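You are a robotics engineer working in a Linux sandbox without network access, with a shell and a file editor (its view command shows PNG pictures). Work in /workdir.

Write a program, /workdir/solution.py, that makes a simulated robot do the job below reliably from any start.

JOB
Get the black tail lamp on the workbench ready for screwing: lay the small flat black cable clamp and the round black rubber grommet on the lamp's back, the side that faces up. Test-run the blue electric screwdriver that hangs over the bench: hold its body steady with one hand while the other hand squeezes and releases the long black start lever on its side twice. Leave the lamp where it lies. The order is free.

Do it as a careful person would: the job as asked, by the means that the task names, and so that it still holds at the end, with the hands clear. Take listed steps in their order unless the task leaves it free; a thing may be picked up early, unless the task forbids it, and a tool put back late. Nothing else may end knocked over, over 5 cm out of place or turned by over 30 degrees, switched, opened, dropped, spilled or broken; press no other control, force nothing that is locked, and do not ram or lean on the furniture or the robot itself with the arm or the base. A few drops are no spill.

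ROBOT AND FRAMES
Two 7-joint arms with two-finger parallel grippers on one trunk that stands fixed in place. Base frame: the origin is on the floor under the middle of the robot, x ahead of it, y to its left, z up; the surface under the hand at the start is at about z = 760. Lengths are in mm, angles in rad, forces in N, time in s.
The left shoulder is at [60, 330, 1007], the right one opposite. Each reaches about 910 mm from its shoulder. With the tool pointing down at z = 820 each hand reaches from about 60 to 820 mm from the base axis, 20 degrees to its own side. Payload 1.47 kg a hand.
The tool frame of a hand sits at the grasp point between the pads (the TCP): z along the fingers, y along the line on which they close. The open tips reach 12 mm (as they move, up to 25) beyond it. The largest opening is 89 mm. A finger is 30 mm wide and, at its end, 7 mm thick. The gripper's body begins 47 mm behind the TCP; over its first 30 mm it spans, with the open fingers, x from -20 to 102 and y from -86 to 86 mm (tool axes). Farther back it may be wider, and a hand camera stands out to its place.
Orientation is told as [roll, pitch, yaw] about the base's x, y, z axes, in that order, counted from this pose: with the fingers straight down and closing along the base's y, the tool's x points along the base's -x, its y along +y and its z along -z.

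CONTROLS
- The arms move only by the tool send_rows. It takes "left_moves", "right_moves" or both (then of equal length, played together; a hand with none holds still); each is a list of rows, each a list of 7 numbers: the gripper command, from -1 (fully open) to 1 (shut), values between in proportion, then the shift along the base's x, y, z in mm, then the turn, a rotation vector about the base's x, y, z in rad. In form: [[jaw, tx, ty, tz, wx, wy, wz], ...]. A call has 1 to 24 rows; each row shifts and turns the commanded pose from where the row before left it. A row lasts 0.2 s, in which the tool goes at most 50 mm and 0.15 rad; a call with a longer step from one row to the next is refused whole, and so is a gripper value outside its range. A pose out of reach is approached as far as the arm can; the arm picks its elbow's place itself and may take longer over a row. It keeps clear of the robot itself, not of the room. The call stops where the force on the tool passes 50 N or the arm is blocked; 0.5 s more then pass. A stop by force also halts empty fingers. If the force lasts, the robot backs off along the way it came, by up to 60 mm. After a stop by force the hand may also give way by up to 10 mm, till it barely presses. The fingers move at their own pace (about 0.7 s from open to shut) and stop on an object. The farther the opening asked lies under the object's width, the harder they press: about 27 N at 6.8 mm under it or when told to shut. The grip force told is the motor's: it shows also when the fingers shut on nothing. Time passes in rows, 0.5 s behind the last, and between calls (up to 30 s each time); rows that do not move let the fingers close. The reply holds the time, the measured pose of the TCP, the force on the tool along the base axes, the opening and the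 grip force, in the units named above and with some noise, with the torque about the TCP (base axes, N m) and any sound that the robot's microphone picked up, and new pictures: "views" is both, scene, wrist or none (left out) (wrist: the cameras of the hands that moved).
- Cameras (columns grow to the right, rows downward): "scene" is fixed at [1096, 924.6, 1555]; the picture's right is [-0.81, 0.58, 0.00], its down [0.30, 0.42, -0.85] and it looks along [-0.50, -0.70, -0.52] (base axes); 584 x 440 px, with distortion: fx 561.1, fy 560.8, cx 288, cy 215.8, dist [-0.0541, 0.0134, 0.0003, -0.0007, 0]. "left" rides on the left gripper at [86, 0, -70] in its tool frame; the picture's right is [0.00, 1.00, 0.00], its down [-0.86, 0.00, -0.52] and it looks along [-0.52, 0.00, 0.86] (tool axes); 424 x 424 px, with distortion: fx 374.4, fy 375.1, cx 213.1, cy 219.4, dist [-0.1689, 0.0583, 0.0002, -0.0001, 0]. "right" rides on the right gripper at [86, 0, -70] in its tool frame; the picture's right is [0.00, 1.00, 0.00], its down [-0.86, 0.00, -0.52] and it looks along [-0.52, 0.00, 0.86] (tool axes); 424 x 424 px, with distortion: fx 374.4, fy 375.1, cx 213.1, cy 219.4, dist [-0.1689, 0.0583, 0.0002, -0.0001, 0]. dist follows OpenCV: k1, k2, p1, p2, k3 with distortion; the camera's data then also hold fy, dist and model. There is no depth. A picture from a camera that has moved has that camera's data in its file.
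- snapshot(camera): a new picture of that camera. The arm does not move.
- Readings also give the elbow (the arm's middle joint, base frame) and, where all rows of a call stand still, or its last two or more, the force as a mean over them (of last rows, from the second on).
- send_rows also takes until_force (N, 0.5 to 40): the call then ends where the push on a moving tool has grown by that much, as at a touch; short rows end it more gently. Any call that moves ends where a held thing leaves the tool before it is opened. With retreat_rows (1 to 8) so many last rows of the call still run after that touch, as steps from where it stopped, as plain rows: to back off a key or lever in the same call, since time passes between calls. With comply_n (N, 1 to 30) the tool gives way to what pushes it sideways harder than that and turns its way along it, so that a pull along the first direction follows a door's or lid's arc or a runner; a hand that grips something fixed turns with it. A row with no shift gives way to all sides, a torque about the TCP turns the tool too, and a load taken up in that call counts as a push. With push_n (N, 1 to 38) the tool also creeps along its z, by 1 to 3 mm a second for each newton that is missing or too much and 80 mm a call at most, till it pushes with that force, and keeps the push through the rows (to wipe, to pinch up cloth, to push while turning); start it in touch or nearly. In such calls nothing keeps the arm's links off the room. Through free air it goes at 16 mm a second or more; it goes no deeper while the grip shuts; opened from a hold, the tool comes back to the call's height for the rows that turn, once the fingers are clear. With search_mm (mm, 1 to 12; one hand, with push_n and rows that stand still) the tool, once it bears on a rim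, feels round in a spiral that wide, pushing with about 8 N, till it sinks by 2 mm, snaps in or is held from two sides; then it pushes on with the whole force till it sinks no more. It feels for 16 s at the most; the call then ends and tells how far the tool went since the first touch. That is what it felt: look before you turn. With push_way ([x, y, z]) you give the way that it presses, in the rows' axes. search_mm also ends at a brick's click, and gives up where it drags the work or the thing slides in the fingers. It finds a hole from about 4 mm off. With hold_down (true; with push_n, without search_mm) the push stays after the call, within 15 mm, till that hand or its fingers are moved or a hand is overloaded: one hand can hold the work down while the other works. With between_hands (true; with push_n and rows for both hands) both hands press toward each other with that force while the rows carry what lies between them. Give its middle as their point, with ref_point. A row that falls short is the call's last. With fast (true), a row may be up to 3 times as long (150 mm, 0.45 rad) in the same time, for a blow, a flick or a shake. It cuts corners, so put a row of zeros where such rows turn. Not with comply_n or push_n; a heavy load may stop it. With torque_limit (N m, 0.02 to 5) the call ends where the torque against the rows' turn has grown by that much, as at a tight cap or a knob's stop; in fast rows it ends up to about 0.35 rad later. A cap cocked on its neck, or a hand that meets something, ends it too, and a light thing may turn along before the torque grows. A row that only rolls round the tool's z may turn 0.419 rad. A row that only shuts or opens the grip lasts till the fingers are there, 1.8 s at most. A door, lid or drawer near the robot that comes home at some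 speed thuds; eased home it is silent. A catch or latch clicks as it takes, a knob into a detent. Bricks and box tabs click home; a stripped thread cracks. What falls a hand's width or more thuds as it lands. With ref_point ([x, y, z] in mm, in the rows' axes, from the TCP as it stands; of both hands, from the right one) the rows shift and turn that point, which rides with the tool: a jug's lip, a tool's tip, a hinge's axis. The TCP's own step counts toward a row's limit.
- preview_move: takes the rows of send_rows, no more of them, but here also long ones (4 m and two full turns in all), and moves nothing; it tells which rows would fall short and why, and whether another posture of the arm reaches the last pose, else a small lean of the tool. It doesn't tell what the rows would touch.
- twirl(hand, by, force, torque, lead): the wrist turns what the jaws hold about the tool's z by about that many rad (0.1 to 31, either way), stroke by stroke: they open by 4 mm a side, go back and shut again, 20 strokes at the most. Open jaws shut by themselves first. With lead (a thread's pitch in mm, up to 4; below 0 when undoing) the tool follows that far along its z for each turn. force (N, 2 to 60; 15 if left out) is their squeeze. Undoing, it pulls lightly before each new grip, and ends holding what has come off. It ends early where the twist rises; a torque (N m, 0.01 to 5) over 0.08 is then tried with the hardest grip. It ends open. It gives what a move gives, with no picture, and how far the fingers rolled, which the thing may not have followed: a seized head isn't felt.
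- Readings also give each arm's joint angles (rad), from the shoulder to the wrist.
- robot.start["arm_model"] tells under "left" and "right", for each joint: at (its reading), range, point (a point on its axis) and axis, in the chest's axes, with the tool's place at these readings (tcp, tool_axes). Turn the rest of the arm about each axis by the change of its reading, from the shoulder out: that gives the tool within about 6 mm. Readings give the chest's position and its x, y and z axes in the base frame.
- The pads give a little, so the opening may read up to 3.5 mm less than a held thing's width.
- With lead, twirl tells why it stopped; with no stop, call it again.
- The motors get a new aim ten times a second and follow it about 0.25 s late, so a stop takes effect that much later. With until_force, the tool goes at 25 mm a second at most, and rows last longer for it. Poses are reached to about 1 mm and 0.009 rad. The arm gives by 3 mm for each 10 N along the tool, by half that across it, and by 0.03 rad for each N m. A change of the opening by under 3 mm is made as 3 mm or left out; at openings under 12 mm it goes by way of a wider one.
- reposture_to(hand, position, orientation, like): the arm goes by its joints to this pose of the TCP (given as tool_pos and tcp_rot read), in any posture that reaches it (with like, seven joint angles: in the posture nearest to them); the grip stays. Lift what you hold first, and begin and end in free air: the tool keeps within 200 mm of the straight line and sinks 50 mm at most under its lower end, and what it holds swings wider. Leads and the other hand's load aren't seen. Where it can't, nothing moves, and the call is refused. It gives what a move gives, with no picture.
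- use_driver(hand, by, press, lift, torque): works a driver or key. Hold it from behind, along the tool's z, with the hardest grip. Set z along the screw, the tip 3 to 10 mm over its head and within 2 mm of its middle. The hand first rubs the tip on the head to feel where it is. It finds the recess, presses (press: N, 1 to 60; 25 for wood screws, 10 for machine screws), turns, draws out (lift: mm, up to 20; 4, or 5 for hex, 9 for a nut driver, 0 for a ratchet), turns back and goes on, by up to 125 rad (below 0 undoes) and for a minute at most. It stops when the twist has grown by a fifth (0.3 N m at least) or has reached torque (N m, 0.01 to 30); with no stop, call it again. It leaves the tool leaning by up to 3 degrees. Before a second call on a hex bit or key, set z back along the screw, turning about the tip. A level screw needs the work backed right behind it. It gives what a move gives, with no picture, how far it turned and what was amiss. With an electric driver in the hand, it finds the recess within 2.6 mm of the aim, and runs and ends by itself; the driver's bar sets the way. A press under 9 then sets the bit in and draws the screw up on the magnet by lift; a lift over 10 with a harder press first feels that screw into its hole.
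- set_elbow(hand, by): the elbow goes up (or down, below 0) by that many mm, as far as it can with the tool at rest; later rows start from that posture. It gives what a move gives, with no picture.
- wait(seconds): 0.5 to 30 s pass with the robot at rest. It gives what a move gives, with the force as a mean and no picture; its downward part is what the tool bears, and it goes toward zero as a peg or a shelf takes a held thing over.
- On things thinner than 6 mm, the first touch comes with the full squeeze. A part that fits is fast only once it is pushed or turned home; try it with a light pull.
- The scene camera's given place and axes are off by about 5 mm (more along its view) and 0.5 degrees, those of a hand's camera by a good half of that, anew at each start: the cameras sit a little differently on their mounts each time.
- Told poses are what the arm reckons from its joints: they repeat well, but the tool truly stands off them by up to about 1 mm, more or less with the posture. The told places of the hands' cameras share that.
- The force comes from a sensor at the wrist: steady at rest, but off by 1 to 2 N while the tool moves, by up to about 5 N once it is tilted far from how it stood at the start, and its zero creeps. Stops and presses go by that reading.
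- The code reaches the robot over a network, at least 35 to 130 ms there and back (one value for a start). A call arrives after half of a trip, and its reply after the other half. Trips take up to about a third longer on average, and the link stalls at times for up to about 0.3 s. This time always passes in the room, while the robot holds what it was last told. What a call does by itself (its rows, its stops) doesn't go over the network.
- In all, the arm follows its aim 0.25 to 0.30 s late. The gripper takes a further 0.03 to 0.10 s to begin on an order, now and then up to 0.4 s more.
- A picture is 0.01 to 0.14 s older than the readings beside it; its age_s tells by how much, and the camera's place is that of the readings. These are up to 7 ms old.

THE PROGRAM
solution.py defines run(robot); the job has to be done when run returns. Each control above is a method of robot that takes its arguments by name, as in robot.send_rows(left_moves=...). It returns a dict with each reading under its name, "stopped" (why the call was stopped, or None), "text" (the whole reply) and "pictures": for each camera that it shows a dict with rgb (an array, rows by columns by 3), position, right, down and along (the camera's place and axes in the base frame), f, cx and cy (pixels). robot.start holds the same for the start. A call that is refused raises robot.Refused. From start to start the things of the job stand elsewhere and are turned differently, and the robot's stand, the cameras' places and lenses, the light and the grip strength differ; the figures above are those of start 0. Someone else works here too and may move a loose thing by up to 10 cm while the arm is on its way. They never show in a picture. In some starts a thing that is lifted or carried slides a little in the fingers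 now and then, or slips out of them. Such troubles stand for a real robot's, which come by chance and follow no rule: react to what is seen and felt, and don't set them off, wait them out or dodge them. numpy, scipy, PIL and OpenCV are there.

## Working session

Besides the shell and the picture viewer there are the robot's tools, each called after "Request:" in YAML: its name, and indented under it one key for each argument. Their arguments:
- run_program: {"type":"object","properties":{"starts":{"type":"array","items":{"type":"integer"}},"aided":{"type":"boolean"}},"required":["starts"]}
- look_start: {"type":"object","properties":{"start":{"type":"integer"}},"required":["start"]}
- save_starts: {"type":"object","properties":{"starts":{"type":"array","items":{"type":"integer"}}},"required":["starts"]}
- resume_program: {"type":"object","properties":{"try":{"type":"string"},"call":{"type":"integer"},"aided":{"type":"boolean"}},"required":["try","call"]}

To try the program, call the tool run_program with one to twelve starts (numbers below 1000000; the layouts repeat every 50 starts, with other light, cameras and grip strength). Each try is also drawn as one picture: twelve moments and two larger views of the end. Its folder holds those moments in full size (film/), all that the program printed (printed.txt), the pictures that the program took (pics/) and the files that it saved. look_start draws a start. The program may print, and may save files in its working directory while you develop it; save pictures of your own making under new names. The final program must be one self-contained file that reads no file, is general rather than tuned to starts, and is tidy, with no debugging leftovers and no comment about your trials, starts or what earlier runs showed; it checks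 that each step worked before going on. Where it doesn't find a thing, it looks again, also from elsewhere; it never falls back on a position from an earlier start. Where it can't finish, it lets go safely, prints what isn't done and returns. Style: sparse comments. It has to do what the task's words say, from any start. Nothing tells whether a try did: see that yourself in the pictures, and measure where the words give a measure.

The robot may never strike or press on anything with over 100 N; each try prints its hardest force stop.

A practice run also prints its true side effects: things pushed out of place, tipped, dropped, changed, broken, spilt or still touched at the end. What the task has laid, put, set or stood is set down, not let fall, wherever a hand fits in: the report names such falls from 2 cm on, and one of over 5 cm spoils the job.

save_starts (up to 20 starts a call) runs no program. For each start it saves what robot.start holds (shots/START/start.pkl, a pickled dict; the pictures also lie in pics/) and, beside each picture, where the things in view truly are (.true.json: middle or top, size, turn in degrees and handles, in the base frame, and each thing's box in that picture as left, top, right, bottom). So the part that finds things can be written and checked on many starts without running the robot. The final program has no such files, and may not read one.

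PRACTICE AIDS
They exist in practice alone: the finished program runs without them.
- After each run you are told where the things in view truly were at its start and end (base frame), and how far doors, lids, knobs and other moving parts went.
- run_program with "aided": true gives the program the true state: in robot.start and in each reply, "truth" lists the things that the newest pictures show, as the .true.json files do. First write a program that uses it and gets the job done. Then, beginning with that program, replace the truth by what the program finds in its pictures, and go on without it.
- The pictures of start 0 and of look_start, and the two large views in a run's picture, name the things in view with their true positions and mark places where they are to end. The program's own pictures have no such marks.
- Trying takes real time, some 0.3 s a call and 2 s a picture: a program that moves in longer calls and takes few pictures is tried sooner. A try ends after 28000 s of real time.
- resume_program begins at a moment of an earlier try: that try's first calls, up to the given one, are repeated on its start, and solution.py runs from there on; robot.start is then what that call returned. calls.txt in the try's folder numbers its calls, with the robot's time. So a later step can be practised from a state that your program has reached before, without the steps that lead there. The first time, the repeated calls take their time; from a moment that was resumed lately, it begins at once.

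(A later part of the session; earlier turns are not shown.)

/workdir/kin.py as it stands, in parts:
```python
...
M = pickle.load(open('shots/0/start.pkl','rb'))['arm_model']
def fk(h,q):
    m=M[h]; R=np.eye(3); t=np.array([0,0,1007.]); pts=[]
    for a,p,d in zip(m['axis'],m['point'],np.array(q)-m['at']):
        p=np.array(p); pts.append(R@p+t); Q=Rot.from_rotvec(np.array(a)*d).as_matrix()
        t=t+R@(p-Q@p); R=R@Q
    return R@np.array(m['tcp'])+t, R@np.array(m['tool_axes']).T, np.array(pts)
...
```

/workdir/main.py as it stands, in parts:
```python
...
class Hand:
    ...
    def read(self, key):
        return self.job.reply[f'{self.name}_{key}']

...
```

```bash
cd /workdir && sed -n 420,760p main.py
```

```text
            taken = taken + (in_view & (sample(other, pixels) > 0))
            seen = seen + in_view
        return (free == 0) & (seen >= 3) & (taken >= 2)

    def pixels(self, points):
        return np.clip(points[..., :2] - self.grid[0, 0, :2], 0, 2 * self.HALF).astype(np.float32)

    def mask(self, points):
        hull = cv2.convexHull(np.round(points[:, :2] - self.grid[0, 0, :2]).astype(np.int32))
        return cv2.fillConvexPoly(np.zeros(self.top.shape, np.uint8), hull, 1) > 0

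    def add(self, points):
        self.firm = np.maximum(self.firm, self.mask(points) * points[:, 2].max())
        self.top, self.fields = np.maximum(self.top, self.firm), {}

    def room(self, shape, poses, z, firm=False):
        """Least signed distance from the shape, lowered to z at each pose, to anything higher."""
        if (z, firm) not in self.fields:
            blocked = np.pad((self.firm if firm else self.top) > z, 1)
            blocked[0, 0] = True
            field = ndimage.distance_transform_edt(~blocked) - ndimage.distance_transform_edt(blocked)
            self.fields[z, firm] = field[1:-1, 1:-1].astype(np.float32)
        distances = sample(self.fields[z, firm], self.pixels(spread(shape, poses)))
        return distances.min(1) - 25 * np.mean(distances < 0, 1)

    def hand_room(self, poses, opening, tips, firm=False):
        """The same for both fingers and their knuckles."""
        rooms = []
        for height, half, inner, outer in FINGER:
            side = patch(half, opening / 2 + inner, opening / 2 + outer, 4.5)
            rooms.append(self.room(np.vstack([side, -side]), poses, tips + height, firm) + height / 15)
        return np.min(rooms, 0)


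def room_mark(room):
    return np.minimum(room, 6) + 0.2 * np.clip(room - 6, 0, 10)


# Finding the screwdriver

def blue_patches(view):
    patches = []
    for contour in cv2.findContours((view.blue > 0.5).astype(np.uint8), cv2.RETR_EXTERNAL, cv2.CHAIN_APPROX_NONE)[0]:
        m = cv2.moments(cv2.convexHull(contour))
        if m['m00'] > 120:
            patches.append((view.ray([m['m10'] / m['m00'], m['m01'] / m['m00']]), m['m00']))
    return patches


def sleeve_misfit(view, point, ray, area):
    sleeve = np.vstack([ring(SLEEVE_RADIUS, z) for z in (-SLEEVE_LENGTH / 2, SLEEVE_LENGTH / 2)]) + point
    ratio = area / max(cv2.contourArea(view.hull(sleeve)), 1)
    return np.linalg.norm(np.cross(point - view.place(), ray)) / 10 + abs(np.log(ratio)) / 0.5


def spot_sleeve(views):
    """Middle of the blue sleeve from two views, or None."""
    found = []
    for first in blue_patches(views[0]):
        for second in blue_patches(views[1]):
            across = [np.eye(3) - np.outer(ray, ray) for ray, _ in (first, second)]
            point = np.linalg.lstsq(sum(across), sum(a @ v.place() for a, v in zip(across, views)), rcond=None)[0]
            found.append((point, -max(sleeve_misfit(v, point, *p) for v, p in zip(views, (first, second)))))
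    found = ranked(found)
    return found[0][0] if found and found[0][1] > -1.5 else None


def lever_heading(views, sleeve):
    """The way the lever stands out, from where it and the label beside it cover the blue."""
    angles = np.radians(np.arange(0, 360, 2))
    normals = np.array([unit(a) for a in angles])
    skin = sleeve + SLEEVE_RADIUS * normals[:, None] + np.outer(np.linspace(-14, 14, 9), [0, 0, 1])
    votes = np.zeros(len(angles))
    for view in views:
        toward = (view.place() - sleeve) * [1, 1, 0]
        facing = normals @ toward / np.linalg.norm(toward)
        votes += np.clip(facing - 0.35, 0, 1) * (0.5 - sample(view.blue, view.project(skin)).mean(1))
    covered = np.abs(wrap(angles[None] - angles[:, None] + np.radians(26))) <= np.radians(53)
    return float(wrap(angles[np.argmax(covered @ votes)]))


# The arms

class Hand:
    LEVEL_POSTURE = [0.2, -0.7, 0.0, 2.8, 2.2, 0.6, -2.3]
    DOWN_POSTURE = [0.8, -0.5, -0.3, 1.9, -0.2, 1.6, -2.6]

    def __init__(self, job, name):
        self.job, self.name = job, name
        self.side = 1 if name == 'left' else -1
        self.shoulder = np.array([60.0, 330.0 * self.side, 0.0])
        self.asked = OPEN
        self.mount = np.zeros(3)
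        self.hold = None

    def read(self, key):
        return self.job.reply[f'{self.name}_{key}']

    @property
    def position(self):
        return np.array(self.read('tool_pos'))

    @property
    def axes(self):
        return Rotation.from_euler('xyz', self.read('tcp_rot')).as_matrix() @ DOWN

    @property
    def level(self):
        return self.axes[2, 0] > 0.6

    @property
    def tips(self):
        return self.position[2] - tip_reach(self.read('opening'))

    @property
    def yaw(self):
        return self.yaw_at(self.position, self.swing(self.position, np.arctan2(-self.axes[1, 0], -self.axes[0, 0])))

    def bearing(self, point):
        return np.arctan2(point[1] - self.shoulder[1], point[0] - self.shoulder[0])

    def yaw_at(self, point, swing):
        """Yaw for a swing of the wrist, counted from its stop with the camera toward the shoulder."""
        return self.bearing(point) + self.side * swing

    def swing(self, point, yaw):
        return (self.side * (yaw - self.bearing(point)) + 0.6) % (2 * np.pi) - 0.6

    def grips(self, least, most=OPEN):
        return least < self.read('opening') < most and self.read('gripper_force') > 5

    def send(self, steps, **options):
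        jaw = float(np.clip(1 - 2 * self.asked / OPEN, -1, 1))
        rows = [[jaw, *map(float, step)] for step in steps]
        for i in range(0, len(rows), 24):
            self.job.command('send_rows', **{self.name + '_moves': rows[i:i + 24]}, **options)
            if self.job.reply['stopped']:
                break
        return self.job.reply['stopped']

    def follow(self, path, **options):
        poses = [(self.position, self.axes)] + path
        return self.send([np.r_[b[0] - a[0], Rotation.from_matrix(b[1] @ a[1].T).as_rotvec()]
                          for a, b in zip(poses, poses[1:])], **options)

    def straight(self, position, axes, step):
        start, start_axes = self.position, self.axes
        shift, turn = np.subtract(position, start), Rotation.from_matrix(axes @ start_axes.T).as_rotvec()
        n = int(max(np.linalg.norm(shift) / step, np.linalg.norm(turn) / 0.12)) + 1
        return [(start + shift * k / n, Rotation.from_rotvec(turn * k / n).as_matrix() @ start_axes)
                for k in range(1, n + 1)]

    def arrive(self, path):
        position, axes = path[-1]
        stopped = self.follow(path)
        if not stopped and np.linalg.norm(self.position - position) > 2.5:
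            stopped = self.follow(self.straight(position, axes, 20))
        if stopped:
            raise Trouble(f'the {self.name} arm {stopped}')
        if np.linalg.norm(self.position - position) > 6 or Rotation.from_matrix(self.axes @ axes.T).magnitude() > 0.06:
            raise Trouble(f'the {self.name} arm fell short of {np.round(position)}')

    def move(self, position, axes=None, step=40):
        self.arrive(self.straight(position, self.axes if axes is None else axes, step))

    def feel(self, position, axes, step, force):
        """Move until a touch; tells whether there was one."""
        return bool(self.follow(self.straight(position, axes, step), until_force=force))

    def set_opening(self, opening, rows=3):
        self.asked = opening
        self.send([np.zeros(6)] * rows)

    def reposture(self, position, axes, posture):
        with warnings.catch_warnings():
            warnings.simplefilter('ignore')
            angles = Rotation.from_matrix(axes @ DOWN).as_euler('xyz').tolist()
        self.job.command('reposture_to', hand=self.name, position=[float(x) for x in position], orientation=angles,
                         like=posture)

    def travel(self, position, yaw):
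        """Go with the fingers down, above the bench's clutter and clear of the screwdriver."""
        if self.level:
            self.reposture(position, turn_z(yaw) @ DOWN, self.DOWN_POSTURE)
            return
        here, there = np.r_[self.position, self.yaw], np.r_[position, yaw]
        routes = []
        for back in (0, 50, 100, 150, 200):
            limit = max(here[0], there[0], 250 + back) - back
            corners = [here] + [np.r_[min(p[0], limit), p[1], max(p[2], CARRY), p[3]] for p in (here, there)] + [there]
            stops = []
            for a, b in zip(corners, corners[1:]):
                n = int(np.ceil(max(np.linalg.norm((b - a)[:3]) / 40, abs(b[3] - a[3]) / 0.125)))
                stops += [a + (b - a) * k / n for k in range(1, n + 1)]
            stops = np.array(stops + [there])
            routes.append((stops, min(self.job.driver_room(stops[:, [0, 1, 3]]).min(), 15) - back / 100))
        self.arrive([(stop[:3], turn_z(stop[3]) @ DOWN) for stop in ranked(routes)[0][0]])

    def rise(self):
        if self.position[2] < CARRY - 3:
            self.move([*self.position[:2], CARRY], step=20)

    def park(self):
        spot = np.array([270, 520 * self.side, BENCH + 330])
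        if np.linalg.norm(self.position - spot) > 20:
            self.travel(spot, self.yaw_at(spot, 0.5))

    def look(self):
        picture = self.job.robot.snapshot(camera=self.name)['pictures'][self.name]
        return View(picture, self.axes, self.read('opening'), self.mount)

    def orbit(self, target, z, swings, offset):
        """Views of the target from all round."""
        centre = np.array([*target[:2], 0.0])
        for _ in range(4):
            centre += (self.shoulder - centre) * max(0, 1 - (REACH - 40 - offset) / gap(centre, self.shoulder))
            if self.job.driver is not None:
                away = (centre - self.job.driver) * [1, 1, 0]
                centre += away * max(0, (145 + offset) / np.linalg.norm(away) - 1)
        if self.swing(self.position, self.yaw) > np.mean(swings):
            swings = swings[::-1]
        views = []
        for swing in swings:
            yaw = self.yaw_at(centre, swing)
            self.travel(centre - offset * unit(yaw) + [0, 0, z], yaw)
            views.append(self.look())
        return views

    def lower(self, spot, floor):
        """Feel the held part down onto the floor; tells whether it got there."""
        axes, rest = turn_z(spot[2]) @ DOWN, floor + self.hold.grip.lift + tip_reach(self.hold.grip.width)
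        early = self.feel([*spot[:2], rest + 14], axes, 5, 5)
        touched = early or self.feel([*spot[:2], rest - 6], axes, 1, 2.5)
        if not self.grips(2):
            raise Trouble(f'the {self.hold.part.name} slipped out of the fingers')
        return touched and not early

    def let_go(self):
        self.set_opening(max(self.hold.grip.width, self.read('opening')) + 7)
        self.hold = None
        self.move(self.position + [0, 0, 30], step=8)
        self.rise()
        self.asked = OPEN


# The job

class Job:
    SURVEYS = [[(350, 200, 370), (350, -200, 370)], [(420, 90, 330), (400, -300, 330)],
               [(420, 330, 330), (420, -70, 330)], [(290, 250, 400), (290, -250, 400)]]

    def __init__(self, robot):
        self.robot, self.reply = robot, robot.start
        self.left, self.right = Hand(self, 'left'), Hand(self, 'right')
        self.hands = (self.left, self.right)
        self.driver = self.lamp = self.relief = None
        self.survey, self.surveys_done, self.lamp_views = [], 0, []
        self.squeezes = 0
        self.tries = {part.name: 0 for part in PARTS}
        self.last_held = {}  # where each part that has been lifted left the fingers
        self.set_down = set()  # parts that were let go on the lamp
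        self.on_lamp = {}  # poses of the parts last seen on the lamp
        self.bad_spots = []

    def command(self, name, **arguments):
        try:
            self.reply = getattr(self.robot, name)(**arguments)
        except self.robot.Refused as refusal:
            raise Trouble(f'a move was refused: {refusal}') from refusal

    def other(self, hand):
        return self.right if hand is self.left else self.left

    def driver_room(self, poses):
        if self.driver is None:
            return np.full(len(poses), 100.0)
        return np.linalg.norm(spread(HAND_PLAN, poses) - self.driver[:2], axis=-1).min(1) - SLEEVE_RADIUS

    # The screwdriver

    def face_ahead(self, pan=0.0, lift=0.0):
        for hand, spot, heading in ((self.left, [430, 270], -0.5), (self.right, [440, -160], 0.65)):
            pose = np.r_[spot, BENCH + 290 + lift], level_axes(heading + pan, 0.2)
            if hand.level:
                hand.move(*pose)
            else:
                hand.reposture(*pose, Hand.LEVEL_POSTURE)

    def sight_driver(self, seen):
        """Look with both hands; gives the lever's heading, or None."""
        for hand in self.hands:
            seen[hand].append(hand.look())
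            hand.mount[1] = seen[hand][-1].mount[1] = finger_offset(seen[hand])
        views = [seen[hand][-1] for hand in self.hands]
        sleeve = spot_sleeve(views)
        if sleeve is None:
            return None
        self.driver = sleeve
        return lever_heading(views, sleeve)

    def find_driver(self):
        seen = {hand: [hand.look()] for hand in self.hands}
        for pan, lift in ((0, 0), (0.4, 30), (-0.4, 30), (0, 100)):
            self.face_ahead(pan, lift)
            lever = self.sight_driver(seen)
            if lever is not None:
                for hand, position, axes in self.driver_poses(lever):
                    hand.move(position - 120 * axes[:, 2] + [0, 0, 20], axes)
                lever = self.sight_driver(seen)
            if lever is not None:
                return lever
        raise Trouble('the screwdriver was not found')

    def driver_poses(self, lever):
        """Which hand holds the barrel and which takes sleeve and lever, with their poses."""
        across = wrap(lever + np.pi / 2) if np.cos(lever + np.pi / 2) > 0 else wrap(lever - np.pi / 2)
        presser = self.right if across > 0 else self.left
        hold_axes = level_axes(across + presser.side * np.pi / 2, 0.22)
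        press_axes = level_axes(across, 0.2)
        hold = self.driver - [0, 0, 46] - 11 * hold_axes[:, 2]
        press = self.driver - [0, 0, 4] - 11 * press_axes[:, 2] + 2.4 * unit(lever)
        return (self.other(presser), hold, hold_axes), (presser, press, press_axes)

    def test_driver(self):
        (holder, hold, hold_axes), (presser, press, press_axes) = self.driver_poses(self.find_driver())
        try:
            self.straddle(holder, hold, hold_axes, 55)
            holder.set_opening(0)
            if not holder.grips(22, 33):
                raise Trouble("the hand did not get hold of the screwdriver's body")
            self.straddle(presser, press, press_axes, 58)
            self.squeeze_twice(holder, presser)
        finally:
            for hand, position, axes in ((presser, press, press_axes), (holder, hold, hold_axes)):
                hand.set_opening(58)
                if gap(hand.position, position) < 90:
                    hand.move(position - 100 * axes[:, 2], axes, step=20)
                hand.asked = OPEN
            self.face_ahead()

    @staticmethod
```

```bash
cd /workdir && sed -n 760,1200p main.py
```

```text
    @staticmethod
    def straddle(hand, position, axes, opening):
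        hand.asked = opening
        hand.move(position - 60 * axes[:, 2], axes)
        if hand.feel(position, axes, 5, 12) or np.linalg.norm(hand.position - position) > 5:
            raise Trouble(f'the {hand.name} hand could not get round the screwdriver')

    def squeeze_twice(self, holder, presser):
        while self.squeezes < 2:
            if not holder.grips(22, 33):
                raise Trouble('the hold on the screwdriver was lost')
            presser.set_opening(0, rows=4)
            heard = str(self.reply.get('heard'))
            presser.set_opening(50, rows=4)
            if 'click' not in heard + str(self.reply.get('heard')):
                raise Trouble('the start lever did not click')
            self.squeezes += 1
            if presser.read('opening') < 42:
                raise Trouble('the fingers did not come off the start lever')

    # Looking over the bench

    def look_over_bench(self):
        spots = dict(zip(self.hands, self.SURVEYS[self.surveys_done % len(self.SURVEYS)]))
        self.surveys_done += 1
        for hand in sorted(self.hands, key=lambda h: h.side * h.position[1]):
            spot = np.add(spots[hand], [0, 0, BENCH])
            hand.travel(spot, hand.yaw_at(spot, max(0.2, hand.swing(spot, 0))))
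        self.survey = [hand.look() for hand in self.hands]

    def hand_for(self, *points):
        """The hand that best reaches all the points, else the first of them; the other one makes way."""
        def stretch(hand):
            return max(gap(point, hand.shoulder) for point in points)

        if min(map(stretch, self.hands)) > REACH:
            points = points[:1]
        hand = min(self.hands, key=stretch)
        self.other(hand).park()
        return hand

    def find_lamp(self):
        for _ in self.SURVEYS:
            self.look_over_bench()
            found = spot_lamp(self.survey, (500, 0), (280, 500))
            if found and found[0][1] > 0.58:
                self.lamp = found[0][0]
                return
        raise Trouble('the lamp was not found')

    def inspect_lamp(self, hand):
        """Measure the lamp from close by, with what stands, lies and arches over its back."""
        self.relief = None
        for _ in range(3):
            self.other(hand).park()
            views = hand.orbit(self.lamp, BENCH + 210, np.linspace(0.4, 5.2, 6), 15)
            found = ranked([fit_lamp(views, self.lamp)] + spot_lamp(views, self.lamp, (200, 200))[:1])
            pose, score = fit_lamp(views, found[0][0], (5, 2.5), align=True)
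            if score < 0.55:
                self.find_lamp()
                continue
            moved, self.lamp = gap(pose, self.lamp), pose
            if moved < 35:
                hand.mount, self.lamp_views = views[0].mount, views
                self.note_parts(hand)
                self.relief = self.survey_relief(views, pose, BACK)
                return
        raise Trouble('the lamp could not be made out from close by')

    def note_parts(self, hand):
        self.on_lamp = {}
        for part in PARTS:
            if part.name in self.last_held and not (hand.hold and hand.hold.part is part):
                pose, contrast = spot_on_back(self.lamp_views, part, self.lamp)
                if contrast > (0.6 if gap(pose, self.last_held[part.name]) < 6 else 1):
                    self.on_lamp[part.name] = pose
        self.set_down &= set(self.on_lamp)

    def survey_relief(self, views, centre, floor, part=None):
        """The relief round a place, without the part that is to be taken there."""
        relief = Relief(views, centre, floor, self.lamp, part and posed(part.shape, centre, floor))
        for other in PARTS:
            if other is not part and other.name in self.on_lamp:
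                relief.add(posed(other.shape, self.on_lamp[other.name], BACK))
        return relief

    def guesses(self, part):
        """Likely places of the part, from ever new looks over the bench."""
        tried = []
        if part.name in self.last_held:
            yield np.r_[self.last_held[part.name][:2], 0]
        for look in range(len(self.SURVEYS) + 1):
            if look or self.tries[part.name] > 1:
                self.look_over_bench()
            for pose, score in spot_part(self.survey, part, (500, 0), (280, 500))[:2]:
                if score > 0.45 - 0.03 * look and all(gap(pose, other) > 15 for other in tried):
                    tried.append(pose)
                    yield pose

    def find_part(self, part):
        """The hand for the part, the part's pose, the height it lies at, and close views of it."""
        if self.relief is None and part.name in self.last_held:
            self.inspect_lamp(self.hand_for(self.lamp))
        if part.name in self.on_lamp:
            pose = self.on_lamp[part.name]
            return self.hand_for(pose), pose, BACK, self.lamp_views
        least = 0.45 if self.tries[part.name] < 3 else 0.33
        for pose in self.guesses(part):
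            for _ in range(3):
                if self.relief is None:
                    self.inspect_lamp(self.hand_for(self.lamp, pose))
                hand = self.hand_for(pose, self.lamp)
                views = hand.orbit(pose, BENCH + 165, np.linspace(0.4, 4.0, 4), 0)
                found = ranked(spot_part(views, part, pose, (140, 140), 4) + [(pose, -1.0)])
                better, score = fit_part(views, part, found[0][0], (4, 2), align=True)
                moved, pose = gap(better, pose), better
                if score < least - (0.08 if moved > 25 else 0):
                    break
                if moved <= 25 and hand is self.hand_for(pose, self.lamp):
                    hand.mount = views[0].mount
                    return hand, pose, BENCH, views
        raise Trouble(f'the {part.name} was not found')

    # Taking a part

    def comfort(self, hand, poses):
        """Unwinds the poses' yaws for the hand, and marks them down for reach, wrist stops and the screwdriver."""
        swings = hand.swing(poses.T, poses[:, 2])
        poses[:, 2] = hand.yaw_at(poses.T, swings)
        stretch = np.linalg.norm(poses[:, :2] - hand.shoulder[:2], axis=1)
        return (-200.0 * ((swings < 0.25) | (swings > 4.5)) - 2 * np.maximum(stretch - REACH, 0)
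                - np.maximum(22 - self.driver_room(poses), 0) - 0.1 * swings)

    def plan_grip(self, hand, part, pose, floor, relief):
        """Under the lamp's lead the fingers come down beside the part and slide in, so that they don't trap it."""
        plans = []
        for grip in part.grips:
            slide, entry, yaw = np.array([(way * s, way * e, pose[2] + grip.turn + flip) for s in (0,) + grip.slides
                                          for e in (0, 12, 24, 36) for way in (1, -1) for flip in (0, np.pi)]).T
            ends, entries = (np.c_[pose[0] - off * np.cos(yaw), pose[1] - off * np.sin(yaw), yaw]
                             for off in (slide, slide + entry))
            drawn = np.c_[entries[:, :2] + pose[:2] - ends[:, :2], np.full(len(yaw), pose[2])]
            base = (np.minimum(self.comfort(hand, ends), self.comfort(hand, entries)) - 0.3 * np.abs(slide)
                    - 0.15 * grip.width - 2.5 * (entry != 0) - 0.04 * np.abs(entry))
            for play in (14, 8):
                opening, tips = grip.width + play, floor + grip.lift
                room = np.min([relief.hand_room(entries, opening, tips), relief.hand_room(ends, opening, tips, True),
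                               relief.room(patch(15, -opening / 2, opening / 2), entries, tips + 4) + 3,
                               relief.room(filled(part.shape), drawn, tips + part.height + 6) + 3], 0)
                shove = np.minimum(relief.hand_room(ends, opening, tips), 0)
                marks = base + np.minimum(room, 7) + 0.2 * shove + 0.15 * play
                i = marks.argmax()
                plans.append(((grip, opening, entries[i], ends[i], slide[i], room[i]), marks[i]))
        return ranked(plans)[0][0]

    def pick(self, part):
        hand, pose, floor, views = self.find_part(part)
        relief = self.survey_relief(views, pose, floor, part)
        grip, opening, entry, spot, slide, room = self.plan_grip(hand, part, pose, floor, relief)
        if floor == BACK and room < -1:
            self.set_down.add(part.name)
            return None
        if floor == BACK or room < 2 or gap(entry, spot) > 1:
            self.relief = None
        hand.asked = opening
        axes, reach = turn_z(entry[2]) @ DOWN, tip_reach(opening)
        hand.travel([*entry[:2], CARRY], entry[2])
        for tips in (floor + 45, floor + 7):
            if floor == BENCH and self.tries[part.name] < 4 and bare_share(hand.look(), posed(part.shape, pose)) > 0.33:
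                raise Trouble(f'the {part.name} is no longer where it was seen')
            if hand.feel([*entry[:2], tips + reach], axes, 5, 8):
                raise Trouble(f'the fingers met something on the way to the {part.name}')
        hand.feel([*entry[:2], floor - 3 + reach], axes, 1, 3)
        if hand.tips > floor + grip.lift + 2.5:
            raise Trouble(f'the fingers came down on something beside the {part.name}')
        z = max(hand.tips, floor - 0.5) + grip.lift + tip_reach(grip.width)
        hand.move([*entry[:2], z], axes)
        if gap(entry, spot) > 1 and hand.feel([*spot[:2], z], axes, 3, 8):
            raise Trouble(f'the fingers could not slide in round the {part.name}')
        hand.set_opening(0)
        if not hand.grips(0.57 * grip.width, grip.width + 4):
            raise Trouble(f'the grip missed the {part.name}')
        hand.hold = Hold(part, grip, posed(part.shape, [slide, 0, pose[2] - spot[2]], 0), entry, floor)
        self.last_held[part.name] = pose
        self.on_lamp.pop(part.name, None)
        if gap(entry, spot) > 1:
            hand.move([*entry[:2], z + 2], axes, step=5)
        hand.rise()
        return hand

    # Laying a part

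    def rate_spots(self, body, grip):
        """Hand poses over the lamp's back, marked by the room round the part and the fingers."""
        places = posed(plane((0, -4), (32, 56), 2, 0).reshape(-1, 3), self.lamp)
        poses = np.array([[x, y, yaw] for yaw in np.radians(np.arange(0, 360, 15)) for x, y, _ in places])
        body = filled(body)
        room = np.minimum(self.relief.room(body, poses, BACK + 1),
                          self.relief.hand_room(poses, grip.width + 7, BACK + grip.lift + 1.5))
        inland = ndimage.distance_transform_edt(self.relief.mask(posed(lamp_outline(9, 0), self.lamp)))
        points = spread(body, poses)
        margin = sample(inland.astype(np.float32), self.relief.pixels(points)).min(1)
        off_centre = np.linalg.norm(points.mean(1) - self.lamp[:2], axis=1)
        return poses, (room_mark(room) + 0.1 * np.minimum(margin, 15) - 0.04 * off_centre
                       - np.maximum(4 - margin, 0) - 100 * (margin < 1))

    def room_left(self, poses, body, part):
        """For each pose of a body, the mark of the best spot that it leaves for another part."""
        grip = part.grips[0]
        later, marks = self.rate_spots(posed(part.shape, [0, 0, -grip.turn], 0), grip)
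        keep = np.argsort(-marks)[:4000:2]
        later, marks = later[keep], marks[keep]
        c, s = np.cos(later[:, 2:]), np.sin(later[:, 2:])
        left = []
        for points in spread(body, poses):
            d = points - later[:, None, :2]
            x = np.abs(c * d[..., 0] + s * d[..., 1]) - 15
            y = np.abs(c * d[..., 1] - s * d[..., 0]) - grip.width / 2 - 11
            left.append(np.minimum(marks, room_mark(np.maximum(x, y).min(1))).max())
        return np.array(left)

    def plan_spot(self, hand):
        part, grip, body = hand.hold[:3]
        poses, marks = self.rate_spots(body, grip)
        marks += self.comfort(hand, poses)
        for bad in self.bad_spots:
            marks -= 12 * (np.linalg.norm(poses[:, :2] - bad[:2], axis=1) < 12)
        best = np.argsort(-marks)[:2400:3]
        poses, marks = poses[best], marks[best]
        for other in PARTS:
            if other is not part and other.name not in self.on_lamp:
                marks = marks + 1.5 * np.minimum(self.room_left(poses, body, other) - marks, 0)
        return poses[marks.argmax()], marks.max()

    def lamp_stayed(self, view, strict):
        here = lamp_mark([view], self.lamp, 3)
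        return here > (max(0.5, fit_lamp([view], self.lamp, (8, 3))[1] - 0.3) if strict else 0.25)

    def put(self, hand):
        part, doubts = hand.hold.part, 0
        for _ in range(5):
            if self.relief is None:
                self.inspect_lamp(hand)
                doubts += 1
            spot, _ = self.plan_spot(hand)
            hand.travel([*spot[:2], CARRY + 10], spot[2])
            if doubts < 2 and not self.lamp_stayed(hand.look(), strict=doubts == 0):
                self.relief = None
            elif hand.lower(spot, BACK):
                self.last_held[part.name] = posed(hand.hold.body, spot).mean(0)
                self.relief = None
                hand.let_go()
                self.set_down.add(part.name)
                self.inspect_lamp(hand)
                return
            else:
                self.bad_spots.append(spot)
                hand.rise()
        raise Trouble(f'there is no free place for the {part.name} on the lamp')

    def put_aside(self, hand, spot, floor):
        name = hand.hold.part.name
        hand.travel([*spot[:2], CARRY], spot[2])
        hand.lower(spot, floor)
        self.last_held[name] = posed(hand.hold.body, spot).mean(0)
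        hand.let_go()

    def pass_over(self, hand):
        """Set the part on the mat where the hand on the lamp's side reaches it."""
        places = free_mat(self.survey)
        poses = np.c_[places[:, :2], hand.yaw_at(places.T, 1.0)]
        stretch = np.max([np.linalg.norm(places[:, :2] - h.shoulder[:2], axis=1) for h in self.hands], 0)
        self.put_aside(hand, poses[np.argmax(self.comfort(hand, poses) - stretch / 20)], BENCH)

    def recover(self):
        """Set down what is still held, and bring the hands up."""
        self.relief = None
        for hand in self.hands:
            if hand.hold:
                hand.set_opening(0)
                if hand.grips(2):
                    self.put_aside(hand, hand.hold.origin, hand.hold.floor)
                else:
                    self.last_held[hand.hold.part.name], hand.hold = hand.position, None
            if hand.position[2] < CARRY - 3:
                hand.set_opening(min(hand.read('opening') + 6, OPEN))
                hand.rise()
            hand.asked = OPEN

    def waiting(self):
        return [part for part in PARTS if part.name not in self.set_down or part.name not in self.on_lamp]

    def lay_next_part(self):
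        part = min(self.waiting(), key=lambda p: self.tries[p.name] // 3)
        self.tries[part.name] += 1
        if self.lamp is None:
            self.find_lamp()
        hand = self.pick(part)
        if hand and gap(self.lamp, hand.shoulder) > REACH + 15:
            self.pass_over(hand)
        elif hand:
            self.put(hand)


def attempt(step):
    try:
        step()
        return True
    except Trouble as trouble:
        print(f'Trouble: {trouble}.')
        return False


def run(robot):
    job = Job(robot)
    for _ in range(3):
        if job.squeezes < 2:
            attempt(job.test_driver)
    for _ in range(12):
        if job.waiting() and not attempt(job.lay_next_part):
            attempt(job.recover) or attempt(job.recover)
    for hand in job.hands:
        attempt(hand.park)
    undone = [f'the {part.name} is not seen on the lamp' for part in job.waiting()]
    if job.squeezes < 2:
        undone.append(f'the start lever was squeezed {job.squeezes} of 2 times')
    print('Not done: ' + '; '.join(undone) + '.' if undone else 'Done.')
```

```bash
cd /workdir && cat devtail.py mk.py faults.py rs.py lv.py kin.py
```

```text
# ---- development only
import pickle as _pk, time as _tm, traceback as _tb
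_LOG = {'views': [], 'ev': []}
_T = {}
def _fmt(x):
    if isinstance(x, (tuple, list)): return '(' + ' '.join(_fmt(i) for i in x[:6]) + ')'
    if isinstance(x, np.ndarray): return str(np.round(x, 2).tolist()) if x.size < 7 else 'arr'
    if isinstance(x, (float, np.floating)): return f'{x:.2f}'
    if isinstance(x, Hand): return x.name
    if isinstance(x, View): return 'v'
    if isinstance(x, dict): return 'dict'
    return str(x)[:20]
class _Proxy:
    def __init__(s, r): s.r = r; s.start = r.start; s.Refused = r.Refused; s.n = 0; s.f = open('trace.txt', 'w'); s.note(r.start)
    def say(s, *a): print(*a, file=s.f, flush=True)
    def note(s, rep):
        for t in rep.get('truth') or []: _T[t['name']] = t
    def __getattr__(s, name):
        def call(**kw):
            rep = getattr(s.r, name)(**kw); s.n += 1; s.note(rep)
            if name in ('send_rows', 'reposture_to'):
                h = kw.get('hand') or ('left' if 'left_moves' in kw else 'right')
                s.say(f"  #{s.n} t{rep['t']} {h[0]} n{len(kw.get(h+'_moves', []))} uf{kw.get('until_force','-')} p{rep[h+'_tool_pos']} F{rep[h+'_force']} o{rep[h+'_opening']} g{rep[h+'_gripper_force']}", rep['stopped'] or '', rep.get('heard', ''))
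            return rep
        return call
_run = run
def run(robot):
    P = _Proxy(robot)
    oi = View.__init__
    def vi(self, picture, axes, opening, mount):
        self.idx = len(_LOG['views'])
        _LOG['views'].append(dict(pic=dict(picture), axes=axes, opening=opening, mount=np.array(mount), call=P.n, truth=dict(_T)))
        P.say(f'  view {self.idx}')
        oi(self, picture, axes, opening, mount)
    View.__init__ = vi
    def trace(owner, name):
        fn = owner[name] if isinstance(owner, dict) else getattr(owner, name)
        def w(*a, **k):
            try: out = fn(*a, **k)
            except Exception as e:
                P.say(name, 'RAISED', repr(e)); raise
            idx = [v.idx for x in (a + (out if isinstance(out, tuple) else (out,))) if isinstance(x, list) for v in x if isinstance(v, View)]
            if name not in ('fit_lamp', 'fit_part') or k.get('align') or len(a) > 2 and name == 'fit_lamp':
                P.say(name, idx, _fmt(out), _fmt(a[0][0].mount) if k.get('align') else '')
                _LOG['ev'].append((name, idx, out if name in ('fit_lamp', 'fit_part') else None))
            if name == 'plan_grip': _LOG['ev'].append(('grip', a[5].top.astype(np.float32), a[3], out[1:], a[2].shape))
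            if name == 'plan_spot': _LOG['ev'].append(('spot', a[0].relief.top.astype(np.float32), a[0].lamp, out, a[1].hold.grip.width, a[1].hold.body))
            return out
        if isinstance(owner, dict): owner[name] = w
        else: setattr(owner, name, w)
    for n in ('fit_lamp', 'fit_part', 'spot_lamp', 'spot_part', 'spot_sleeve', 'lever_heading', 'finger_offset', 'spot_on_back'):
        if n in globals(): trace(globals(), n)
    for n in ('plan_grip', 'plan_spot', 'pick', 'put', 'inspect_lamp', 'test_driver', 'recover', 'pass_over', 'lamp_stayed'): trace(Job, n)
    try: _run(P)
    except Exception: _tb.print_exc()
    finally:
        _LOG['truth'] = dict(_T); _pk.dump(_LOG, open('log.pkl', 'wb'))
        for n in ('black tail lamp', 'black cable clamp', 'rubber grommet'):
            if n in _T: P.say('TRUE', n, _T[n]['centre'], _T[n]['yaw'], _T[n]['tilt'])
import sys,json,glob
F={}
for a in sys.argv[1:]:
    s,f=a.split('=')
    for j in glob.glob(f'shots/{int(s)%50}/**/*scene.true.json',recursive=True)+glob.glob(f'shots/{int(s)%50}/**/*.true.json',recursive=True):
        d=json.load(open(j)); d=d if isinstance(d,list) else d.get('things',d)
        c=[t['centre'] for t in d if t['name']=='black tail lamp']
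        if c: F[(round(c[0][0]),round(c[0][1]))]=f; break
    else: print('no lamp',s)
open('solution.py','w').write(open('main.py').read()+open('devtail.py').read()+(open('faults.py').read().replace('{%s}',repr(F)) if F else ''))
print(F)


# ---- fault injection (development only)
_FAULTS = {%s}
_run2 = _run
def _run(P):
    c = _T.get('black tail lamp', {}).get('centre', [0, 0])
    fault = _FAULTS.get((round(c[0]), round(c[1])), '')
    print('fault', fault); st = {'done': False}
    def drop(hand):
        st['done'] = True
        hand.set_opening(hand.read('opening') + 12); hand.set_opening(0); hand.job.reply = dict(hand.job.reply, stopped='lost it')
        raise Trouble('injected drop')
    if fault.startswith('drop'):
        _, name, share, dx, dy = fault.split()
        ot = Hand.travel
        def travel(self, position, yaw):
            if self.hold and name in self.hold.part.name and not st['done']:
                p = self.position + float(share) * (np.array(position) - self.position)
                if float(dx) or float(dy): p = posed(np.array([float(dx), float(dy), 0]), self.job.lamp, p[2])
                ot(self, p, self.yaw); drop(self)
            ot(self, position, yaw)
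        Hand.travel = travel
    if fault == 'partmoved':
        of = Job.find_part
        def fp(self, part):
            h, pose, floor, views = of(self, part)
            return h, pose + ([-30, 50, 0] if self.tries[part.name] == 1 else 0), floor, views
        Job.find_part = fp
    if fault == 'staleguess':
        og = Job.guesses
        Job.guesses = lambda self, part: (p + [-60, -80, 0] for p in og(self, part))
    if fault == 'lampmoved':
        op = Job.put
        def put(self, hand):
            d = np.array([-40, 70, 0]); self.lamp = self.lamp + d; self.relief.grid = self.relief.grid + d
            op(self, hand)
        Job.put = put
    if fault == 'relay': globals()['REACH'] = 580.0
    if fault == 'putfail':
        ol = Hand.lower
        def lower(self, spot, floor):
            if floor == BACK and not st['done']: st['done'] = True; raise Trouble('injected')
            return ol(self, spot, floor)
        Hand.lower = lower
    if fault == 'driver':
        oo = Hand.set_opening
        def so(self, opening, rows=3):
            if self.job.squeezes == 1 and not st['done']: st['done'] = True; raise Trouble('injected')
            oo(self, opening, rows)
        Hand.set_opening = so
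    _run2(P)
"""rs.py glob: one line per run"""
import sys,re
from lv import *
def nums(s): return [float(x) for x in re.findall(r'-?\d+\.?\d*',s)]
for r in sorted(sum((glob.glob(f'runs/{p}*') for p in sys.argv[1:]),[]),key=lambda r:(r[:8],int(r.split('start')[1]))):
    try: L=load(r)
    except Exception: continue
    tr=open(r+'/trace.txt').read().split('\n')
    rooms=[nums(l)[-1] for l in tr if l.startswith('plan_grip') and 'RAISED' not in l]
    spots=[e for e in L['ev'] if e[0]=='spot']
    T=L['truth']; errs=[]
    for e in spots:
        c=posed(e[5],e[3][0]).mean(0); n='black cable clamp' if len(e[5])==16 else 'rubber grommet'
        if n in T: errs.append(round(gap(c,T[n]['centre']),1))
    tilt=[T[n]['tilt'] for n in ('black cable clamp','rubber grommet') if n in T]
    F=[max(map(abs,nums(re.search(r'F\[.*?\]',l).group(0))[:2])) for l in tr if ' uf2.5' in l]
    odd=[l.strip()[:90] for l in tr if 'RAISED' in l or ('stopped' in l and ' uf- ' in l) or 'thud' in l]
    back=[nums(l)[-1] for l in tr if l.startswith('spot_on_back') and 'RAISED' not in l]
    print(r[5:],'room',np.round(rooms).astype(int).tolist(),'mark',[round(float(e[3][1])) for e in spots],'err',errs,'tilt',tilt,'F',F,back,odd[:2] or '')
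"""lv.py run [views...]: montage of logged views and planned spots"""
import sys,pickle,glob,numpy as np,cv2
from dat import gam,lab,save
from main import *
def load(run): return pickle.load(open(glob.glob(f'runs/*{run}/log.pkl')[0] if not run.startswith('runs') else run+'/log.pkl','rb'))
def view(L,i,mount=None):
    v=L['views'][i]; return View(v['pic'],v['axes'],v['opening'],v['mount'] if mount is None else mount)
def spotim(e):
    _,top,lamp,(spot,mark),width,held=e
    H=(top.shape[0]-1)//2; k=424/top.shape[0]
    im=cv2.applyColorMap(np.clip((top-BACK)*4,0,255).astype(np.uint8),cv2.COLORMAP_JET)[...,::-1].copy(); im[top<=0]=40
    im=cv2.resize(im,(424,424),interpolation=cv2.INTER_NEAREST)
    def poly(p,c): cv2.polylines(im,[cv2.convexHull(np.round((p[:,:2]-lamp[:2]+H+.5)*k).astype(np.int32))],True,c,1)
    poly(posed(lamp_outline(6,0),lamp),(255,255,255)); poly(posed(held,spot),(255,0,255))
    for s in (-1,1): poly(posed(box(30,7,0,0)+[0,s*(width/2+7),0],spot),(255,255,0))
    return lab(im[::-1],f'{mark:.1f}')
if __name__=='__main__':
    L=load(sys.argv[1])
    ims=[lab(gam(np.array(L['views'][int(i)]['pic']['rgb'])),i) for i in sys.argv[2:] if i!='s']
    if 's' in sys.argv: ims+=[spotim(e) for e in L['ev'] if e[0]=='spot'][:4]
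    save('v/a.png',ims,min(4,len(ims)) if len(ims)!=6 else 3)
import numpy as np, pickle
from scipy.spatial.transform import Rotation as Rot
from scipy.optimize import least_squares
from base import aim, DOWN, Rz
M = pickle.load(open('shots/0/start.pkl','rb'))['arm_model']
def fk(h,q):
    m=M[h]; R=np.eye(3); t=np.array([0,0,1007.]); pts=[]
    for a,p,d in zip(m['axis'],m['point'],np.array(q)-m['at']):
        p=np.array(p); pts.append(R@p+t); Q=Rot.from_rotvec(np.array(a)*d).as_matrix()
        t=t+R@(p-Q@p); R=R@Q
    return R@np.array(m['tcp'])+t, R@np.array(m['tool_axes']).T, np.array(pts)
def ik(h,p,R,q0,w=0.5):
    lo,hi=np.array(M[h]['range']).T
    def f(q):
        a,B,_=fk(h,q); return np.r_[a-p,300*Rot.from_matrix(B@R.T).as_rotvec(),w*(q-q0)]
    r=least_squares(f,np.clip(q0,lo+.01,hi-.01),bounds=(lo,hi)); return r.x,np.linalg.norm(r.fun[:6])
if __name__=='__main__':
    np.set_printoptions(precision=2,suppress=True,linewidth=200)
    for h,hd,q0 in (('left',-43,[0.4,-0.5,0,1.5,0,0,0]),('right',47,[0.6,0.5,0,1.5,0,0,0])):
      for D in ([683,70],[783,70],[783,120]):
        for dip in (0,15,30):
          for back in (200,0):
            R=aim(np.radians(hd),np.radians(dip),True); p=np.array([*D,900.])-back*R[:,2]
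            q,e=ik(h,p,R,np.array(q0,float)); print(h,D,dip,back,q,round(e,1),fk(h,q)[2][[3,4]].round().tolist())
```

```bash
cd /workdir && python -c "
from kin import *
np.set_printoptions(precision=2,suppress=True,linewidth=200)
for h in ('left','right'):
    m=M[h]; print(h, {k:(np.round(v,2).tolist()) for k,v in m.items()})
    print(fk(h,np.zeros(7)))
"; ls runs | tail -30; cat solution.py
```

```text
008_start3
008_start8
009_start10
009_start11
009_start13
009_start14
009_start15
009_start17
009_start18
009_start4
009_start5
009_start6
009_start7
009_start9
010_start1
010_start3
011_start20
011_start21
011_start22
011_start24
011_start27
011_start28
012_start29
012_start30
012_start31
012_start32
012_start33
012_start34
013_start29
014_start31
import numpy as np
def run(robot):
    s=robot.start
    print(s['text'][:700]); print(s['right_joint angles'], s['right_elbow'], s['right_tcp_rot'])
    print(robot.preview_move(right_moves=[[1,-15,44,0,0,0,0]])['text'][:500])Traceback (most recent call last):
  File "<string>", line 5, in <module>
    m=M[h]; print(h, {k:(np.round(v,2).tolist()) for k,v in m.items()})
                         ~~~~~~~~^^^^^
    return _wrapfunc(a, 'round', decimals=decimals, out=out)
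    return _wrapit(obj, method, *args, **kwds)
    result = getattr(arr, method)(*args, **kwds)
numpy._core._exceptions._UFuncOutputCastingError: Cannot cast ufunc 'multiply' output from dtype('float64') to dtype('bool') with casting rule 'same_kind'
```

```bash
cd /workdir && python -c "
from kin import *
np.set_printoptions(precision=2,suppress=True,linewidth=200)
for h in ('left','right'):
    m=M[h]; print(h, m)
    print(fk(h,np.zeros(7)))
"; cat runs/012_start29/trace.txt | cut -c1-170 | tail -60
```

```text
left {'at': [1.28962, -0.66986, -0.69045, 2.02807, -0.40806, 1.65248, -2.46126], 'range': [[-3.05433, 3.05433], [-2.02458, 2.05949], [-3.05433, 3.05433], [-0.05236, 3.15905], [-3.05433, 3.05433], [-1.65806, 3.10669], [-3.05433, 3.05433]], 'point': [[60.0, 330.0, 0.0], [60.0, 330.0, 0.0], [9.5, 504.8, 229.7], [50.5, 483.6, 254.8], [330.8, 296.8, 354.2], [330.8, 296.8, 354.2], [390.0, 249.0, 257.4]], 'axis': [[0.0, 0.0, -1.0], [0.9608, 0.2774, 0.0], [0.1722, -0.5965, -0.7839], [0.6022, 0.6935, -0.3954], [-0.7755, 0.6259, -0.0833], [0.6281, 0.7782, 0.0001], [-0.0015, 0.0011, 1.0]], 'slides': [False, False, False, False, False, False, False], 'tcp': [390.3, 248.8, 107.6], 'tool_axes': [[-1.0, -0.0012, -0.0014], [-0.0012, 1.0, -0.0011], [0.0015, -0.0011, -1.0]]}
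(array([ -40.69,  329.99, 1889.31]), array([[-1.,  0., -0.],
       [-0., -1., -0.],
       [-0., -0.,  1.]]), array([[  60.  ,  330.  , 1007.  ],
       [  60.  ,  330.  , 1007.  ],
       [  59.99,  329.97, 1300.03],
       [ 112.53,  330.03, 1300.  ],
       [  35.15,  329.98, 1642.57],
       [  35.15,  329.98, 1642.57],
       [ -40.76,  329.96, 1739.51]]))
right {'at': [0.67492, -0.20473, -0.00209, 1.85581, -0.00035, 1.49034, -2.46859], 'range': [[-3.05433, 3.05433], [-2.02458, 2.05949], [-3.05433, 3.05433], [-0.05236, 3.15905], [-3.05433, 3.05433], [-1.65806, 3.10669], [-3.05433, 3.05433]], 'point': [[60.0, -330.0, 0.0], [60.0, -330.0, 0.0], [13.5, -367.2, 286.9], [53.7, -335.2, 297.6], [325.6, -118.6, 347.3], [325.6, -118.6, 347.3], [385.0, -71.2, 250.3]], 'axis': [[0.0, 0.0, 1.0], [-0.6248, 0.7808, 0.0], [-0.1588, -0.1271, 0.9791], [-0.6232, 0.7821, 0.0004], [0.7795, 0.6212, -0.0802], [-0.6232, 0.7821, 0.0001], [0.0001, 0.0002, -1.0]], 'slides': [False, False, False, False, False, False, False], 'tcp': [385.0, -71.2, 100.5], 'tool_axes': [[-1.0, 0.0001, -0.0001], [0.0001, 1.0, 0.0002], [0.0001, 0.0002, -1.0]]}
(array([ -40.95, -329.95, 1889.37]), array([[-1., -0., -0.],
       [ 0., -1., -0.],
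       [-0., -0.,  1.]]), array([[  60.  , -330.  , 1007.  ],
       [  60.  , -330.  , 1007.  ],
       [  60.02, -329.99, 1300.01],
       [ 112.51, -330.02, 1300.05],
       [  35.07, -330.03, 1642.56],
       [  35.07, -330.03, 1642.56],
       [ -40.92, -329.98, 1739.57]]))
  #116 t155.1 r n5 uf- p[393.7, 130.8, 938.5] F[-0.1, -0.3, -0.3] o10.8 g28.1  
  #117 t155.9 r n8 uf- p[394.0, 131.1, 941.4] F[-0.1, -0.2, -0.1] o10.8 g27.7  
pick RAISED Trouble('the right arm fell short of [ 371.  168. 1090.]')
  #118 t157.1 r n3 uf- p[394.1, 131.0, 941.1] F[-0.2, -0.1, -0.1] o10.8 g27.6  
  #119 t157.9 r n3 uf- p[395.1, 130.6, 940.9] F[-0.1, 0.0, -0.1] o10.8 g27.9  
  #120 t158.7 r n4 uf- p[394.6, 131.3, 940.4] F[0.1, -0.3, -0.3] o10.8 g28.0  
recover RAISED Trouble('the right arm fell short of [371. 168. 900.]')
  #121 t159.8 r n3 uf- p[394.7, 131.1, 940.4] F[-0.1, 0.0, -0.2] o10.8 g27.9  
  #122 t160.7 r n3 uf- p[394.7, 131.1, 940.4] F[-0.2, 0.1, 0.0] o10.8 g27.9  
  #123 t161.4 r n3 uf- p[395.1, 131.7, 940.6] F[0.3, -0.1, -0.6] o10.8 g27.8  
recover RAISED Trouble('the right arm fell short of [371. 168. 900.]')
  #124 t162.2 r n5 uf- p[395.4, 131.6, 940.9] F[0.2, -0.2, -0.2] o10.8 g27.7  
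  #125 t163.0 r n8 uf- p[395.2, 131.5, 944.2] F[0.2, 0.2, -0.2] o10.8 g27.9  
pick RAISED Trouble('the right arm fell short of [ 371.  168. 1090.]')
  #126 t164.2 r n3 uf- p[395.2, 131.5, 944.1] F[0.3, 0.1, -0.2] o10.8 g28.2  
  #127 t165.0 r n3 uf- p[395.7, 131.5, 943.4] F[0.2, -0.1, 0.0] o10.8 g28.1  
  #128 t165.8 r n4 uf- p[395.2, 131.8, 942.6] F[0.1, 0.2, 0.0] o10.8 g27.8  
recover RAISED Trouble('the right arm fell short of [371. 168. 900.]')
  #129 t167.0 r n3 uf- p[395.3, 131.8, 942.8] F[0.1, 0.0, 0.0] o10.8 g28.2  
  #130 t167.8 r n3 uf- p[395.3, 131.8, 942.8] F[0.1, 0.0, 0.0] o10.8 g27.7  
  #131 t168.6 r n4 uf- p[395.4, 131.9, 942.1] F[0.1, -0.4, -0.4] o10.8 g28.2  
recover RAISED Trouble('the right arm fell short of [371. 168. 900.]')
  #132 t169.4 r n7 uf- p[395.1, 131.9, 943.8] F[-0.1, -0.2, 0.0] o10.8 g27.5  
  #133 t170.2 r n12 uf- p[396.0, 131.4, 947.6] F[0.1, 0.2, -0.4] o10.8 g27.7  
pick RAISED Trouble('the right arm fell short of [ 371.  168. 1160.]')
  #134 t171.4 r n3 uf- p[396.0, 131.4, 947.5] F[0.1, 0.3, -0.4] o10.8 g27.8  
  #135 t172.2 r n3 uf- p[396.0, 131.5, 947.5] F[0.0, 0.2, -0.3] o10.8 g27.7  
  #136 t173.0 r n4 uf- p[395.2, 131.7, 946.4] F[-0.2, 0.3, -0.4] o10.8 g27.5  
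recover RAISED Trouble('the right arm fell short of [371. 168. 900.]')
  #137 t174.2 r n3 uf- p[395.2, 131.7, 946.5] F[-0.3, 0.1, -0.2] o10.8 g27.8  
  #138 t175.0 r n3 uf- p[395.2, 131.7, 946.6] F[0.0, 0.2, -0.4] o10.8 g27.5  
  #139 t175.8 r n4 uf- p[395.2, 131.7, 946.5] F[-0.2, 0.0, -0.2] o10.8 g27.8  
recover RAISED Trouble('the right arm fell short of [371. 168. 900.]')
  #140 t176.6 r n6 uf- p[395.2, 131.9, 947.8] F[-0.2, 0.0, -0.4] o10.8 g27.9  
  #141 t177.4 r n10 uf- p[395.3, 131.9, 949.7] F[-0.2, -0.2, -0.4] o10.8 g27.6  
pick RAISED Trouble('the right arm fell short of [ 371.  168. 1130.]')
  #142 t178.6 r n3 uf- p[395.3, 131.9, 949.6] F[-0.2, -0.3, -0.2] o10.8 g27.8  
  #143 t179.4 r n3 uf- p[395.3, 131.9, 949.6] F[-0.2, -0.2, -0.2] o10.8 g28.2  
  #144 t180.2 r n4 uf- p[395.3, 131.9, 949.1] F[-0.2, -0.1, -0.2] o10.8 g27.6  
recover RAISED Trouble('the right arm fell short of [371. 168. 900.]')
  #145 t181.4 r n3 uf- p[395.3, 131.8, 948.6] F[-0.1, -0.1, -0.1] o10.8 g28.0  
  #146 t182.2 r n3 uf- p[395.3, 131.8, 948.6] F[0.1, -0.2, -0.2] o10.8 g28.2  
  #147 t183.0 r n4 uf- p[394.3, 132.4, 949.0] F[0.2, -0.2, 0.1] o10.8 g28.3  
recover RAISED Trouble('the right arm fell short of [371. 168. 900.]')
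  #148 t183.8 r n5 uf- p[395.6, 132.2, 950.2] F[0.2, 0.1, 0.0] o10.8 g27.9  
  #149 t184.6 r n8 uf- p[394.0, 132.7, 958.1] F[-0.2, -0.2, 0.5] o10.8 g27.8  
pick RAISED Trouble('the right arm fell short of [ 371.  168. 1090.]')
  #150 t185.8 r n3 uf- p[394.2, 132.4, 959.3] F[0.2, 0.2, 0.1] o10.8 g28.1  
  #151 t186.6 r n3 uf- p[394.1, 132.4, 959.3] F[0.2, 0.2, 0.1] o10.8 g28.1  
  #152 t187.4 r n4 uf- p[394.0, 132.4, 957.9] F[0.3, -0.2, 0.0] o10.8 g27.9  
recover RAISED Trouble('the right arm fell short of [371. 168. 900.]')
  #153 t188.6 r n3 uf- p[394.0, 132.4, 958.0] F[0.4, -0.3, 0.2] o10.8 g28.0  
  #154 t189.4 r n3 uf- p[394.0, 132.4, 958.0] F[0.4, -0.2, 0.0] o10.8 g27.8  
  #155 t190.2 r n4 uf- p[392.8, 133.0, 957.2] F[-0.1, -0.1, 0.0] o10.8 g27.9  
recover RAISED Trouble('the right arm fell short of [371. 168. 900.]')
  #156 t191.0 r n5 uf- p[394.1, 132.5, 959.1] F[0.1, 0.1, -0.4] o10.8 g27.7  
  #157 t191.8 r n7 uf- p[392.4, 132.5, 967.6] F[0.5, -0.1, -0.3] o10.8 g27.7  
TRUE black tail lamp [426.0, 150.0, 784.0] 152.0 0
TRUE black cable clamp [393.0, 134.0, 946.0] -21.0 4
TRUE rubber grommet [440.0, 285.0, 769.0] -103.0 0
```

```bash
cd /workdir && python - <<'E'
s=open('devtail.py').read()
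s=s.replace("""g{rep[h+'_gripper_force']}", rep""","""g{rep[h+'_gripper_force']} q{[round(x,2) for x in rep[h+'_joint angles']]} e{[round(x) for x in rep[h+'_elbow']]}", rep""")
open('devtail.py','w').write(s)
E
python mk.py
```

```text
{}
```

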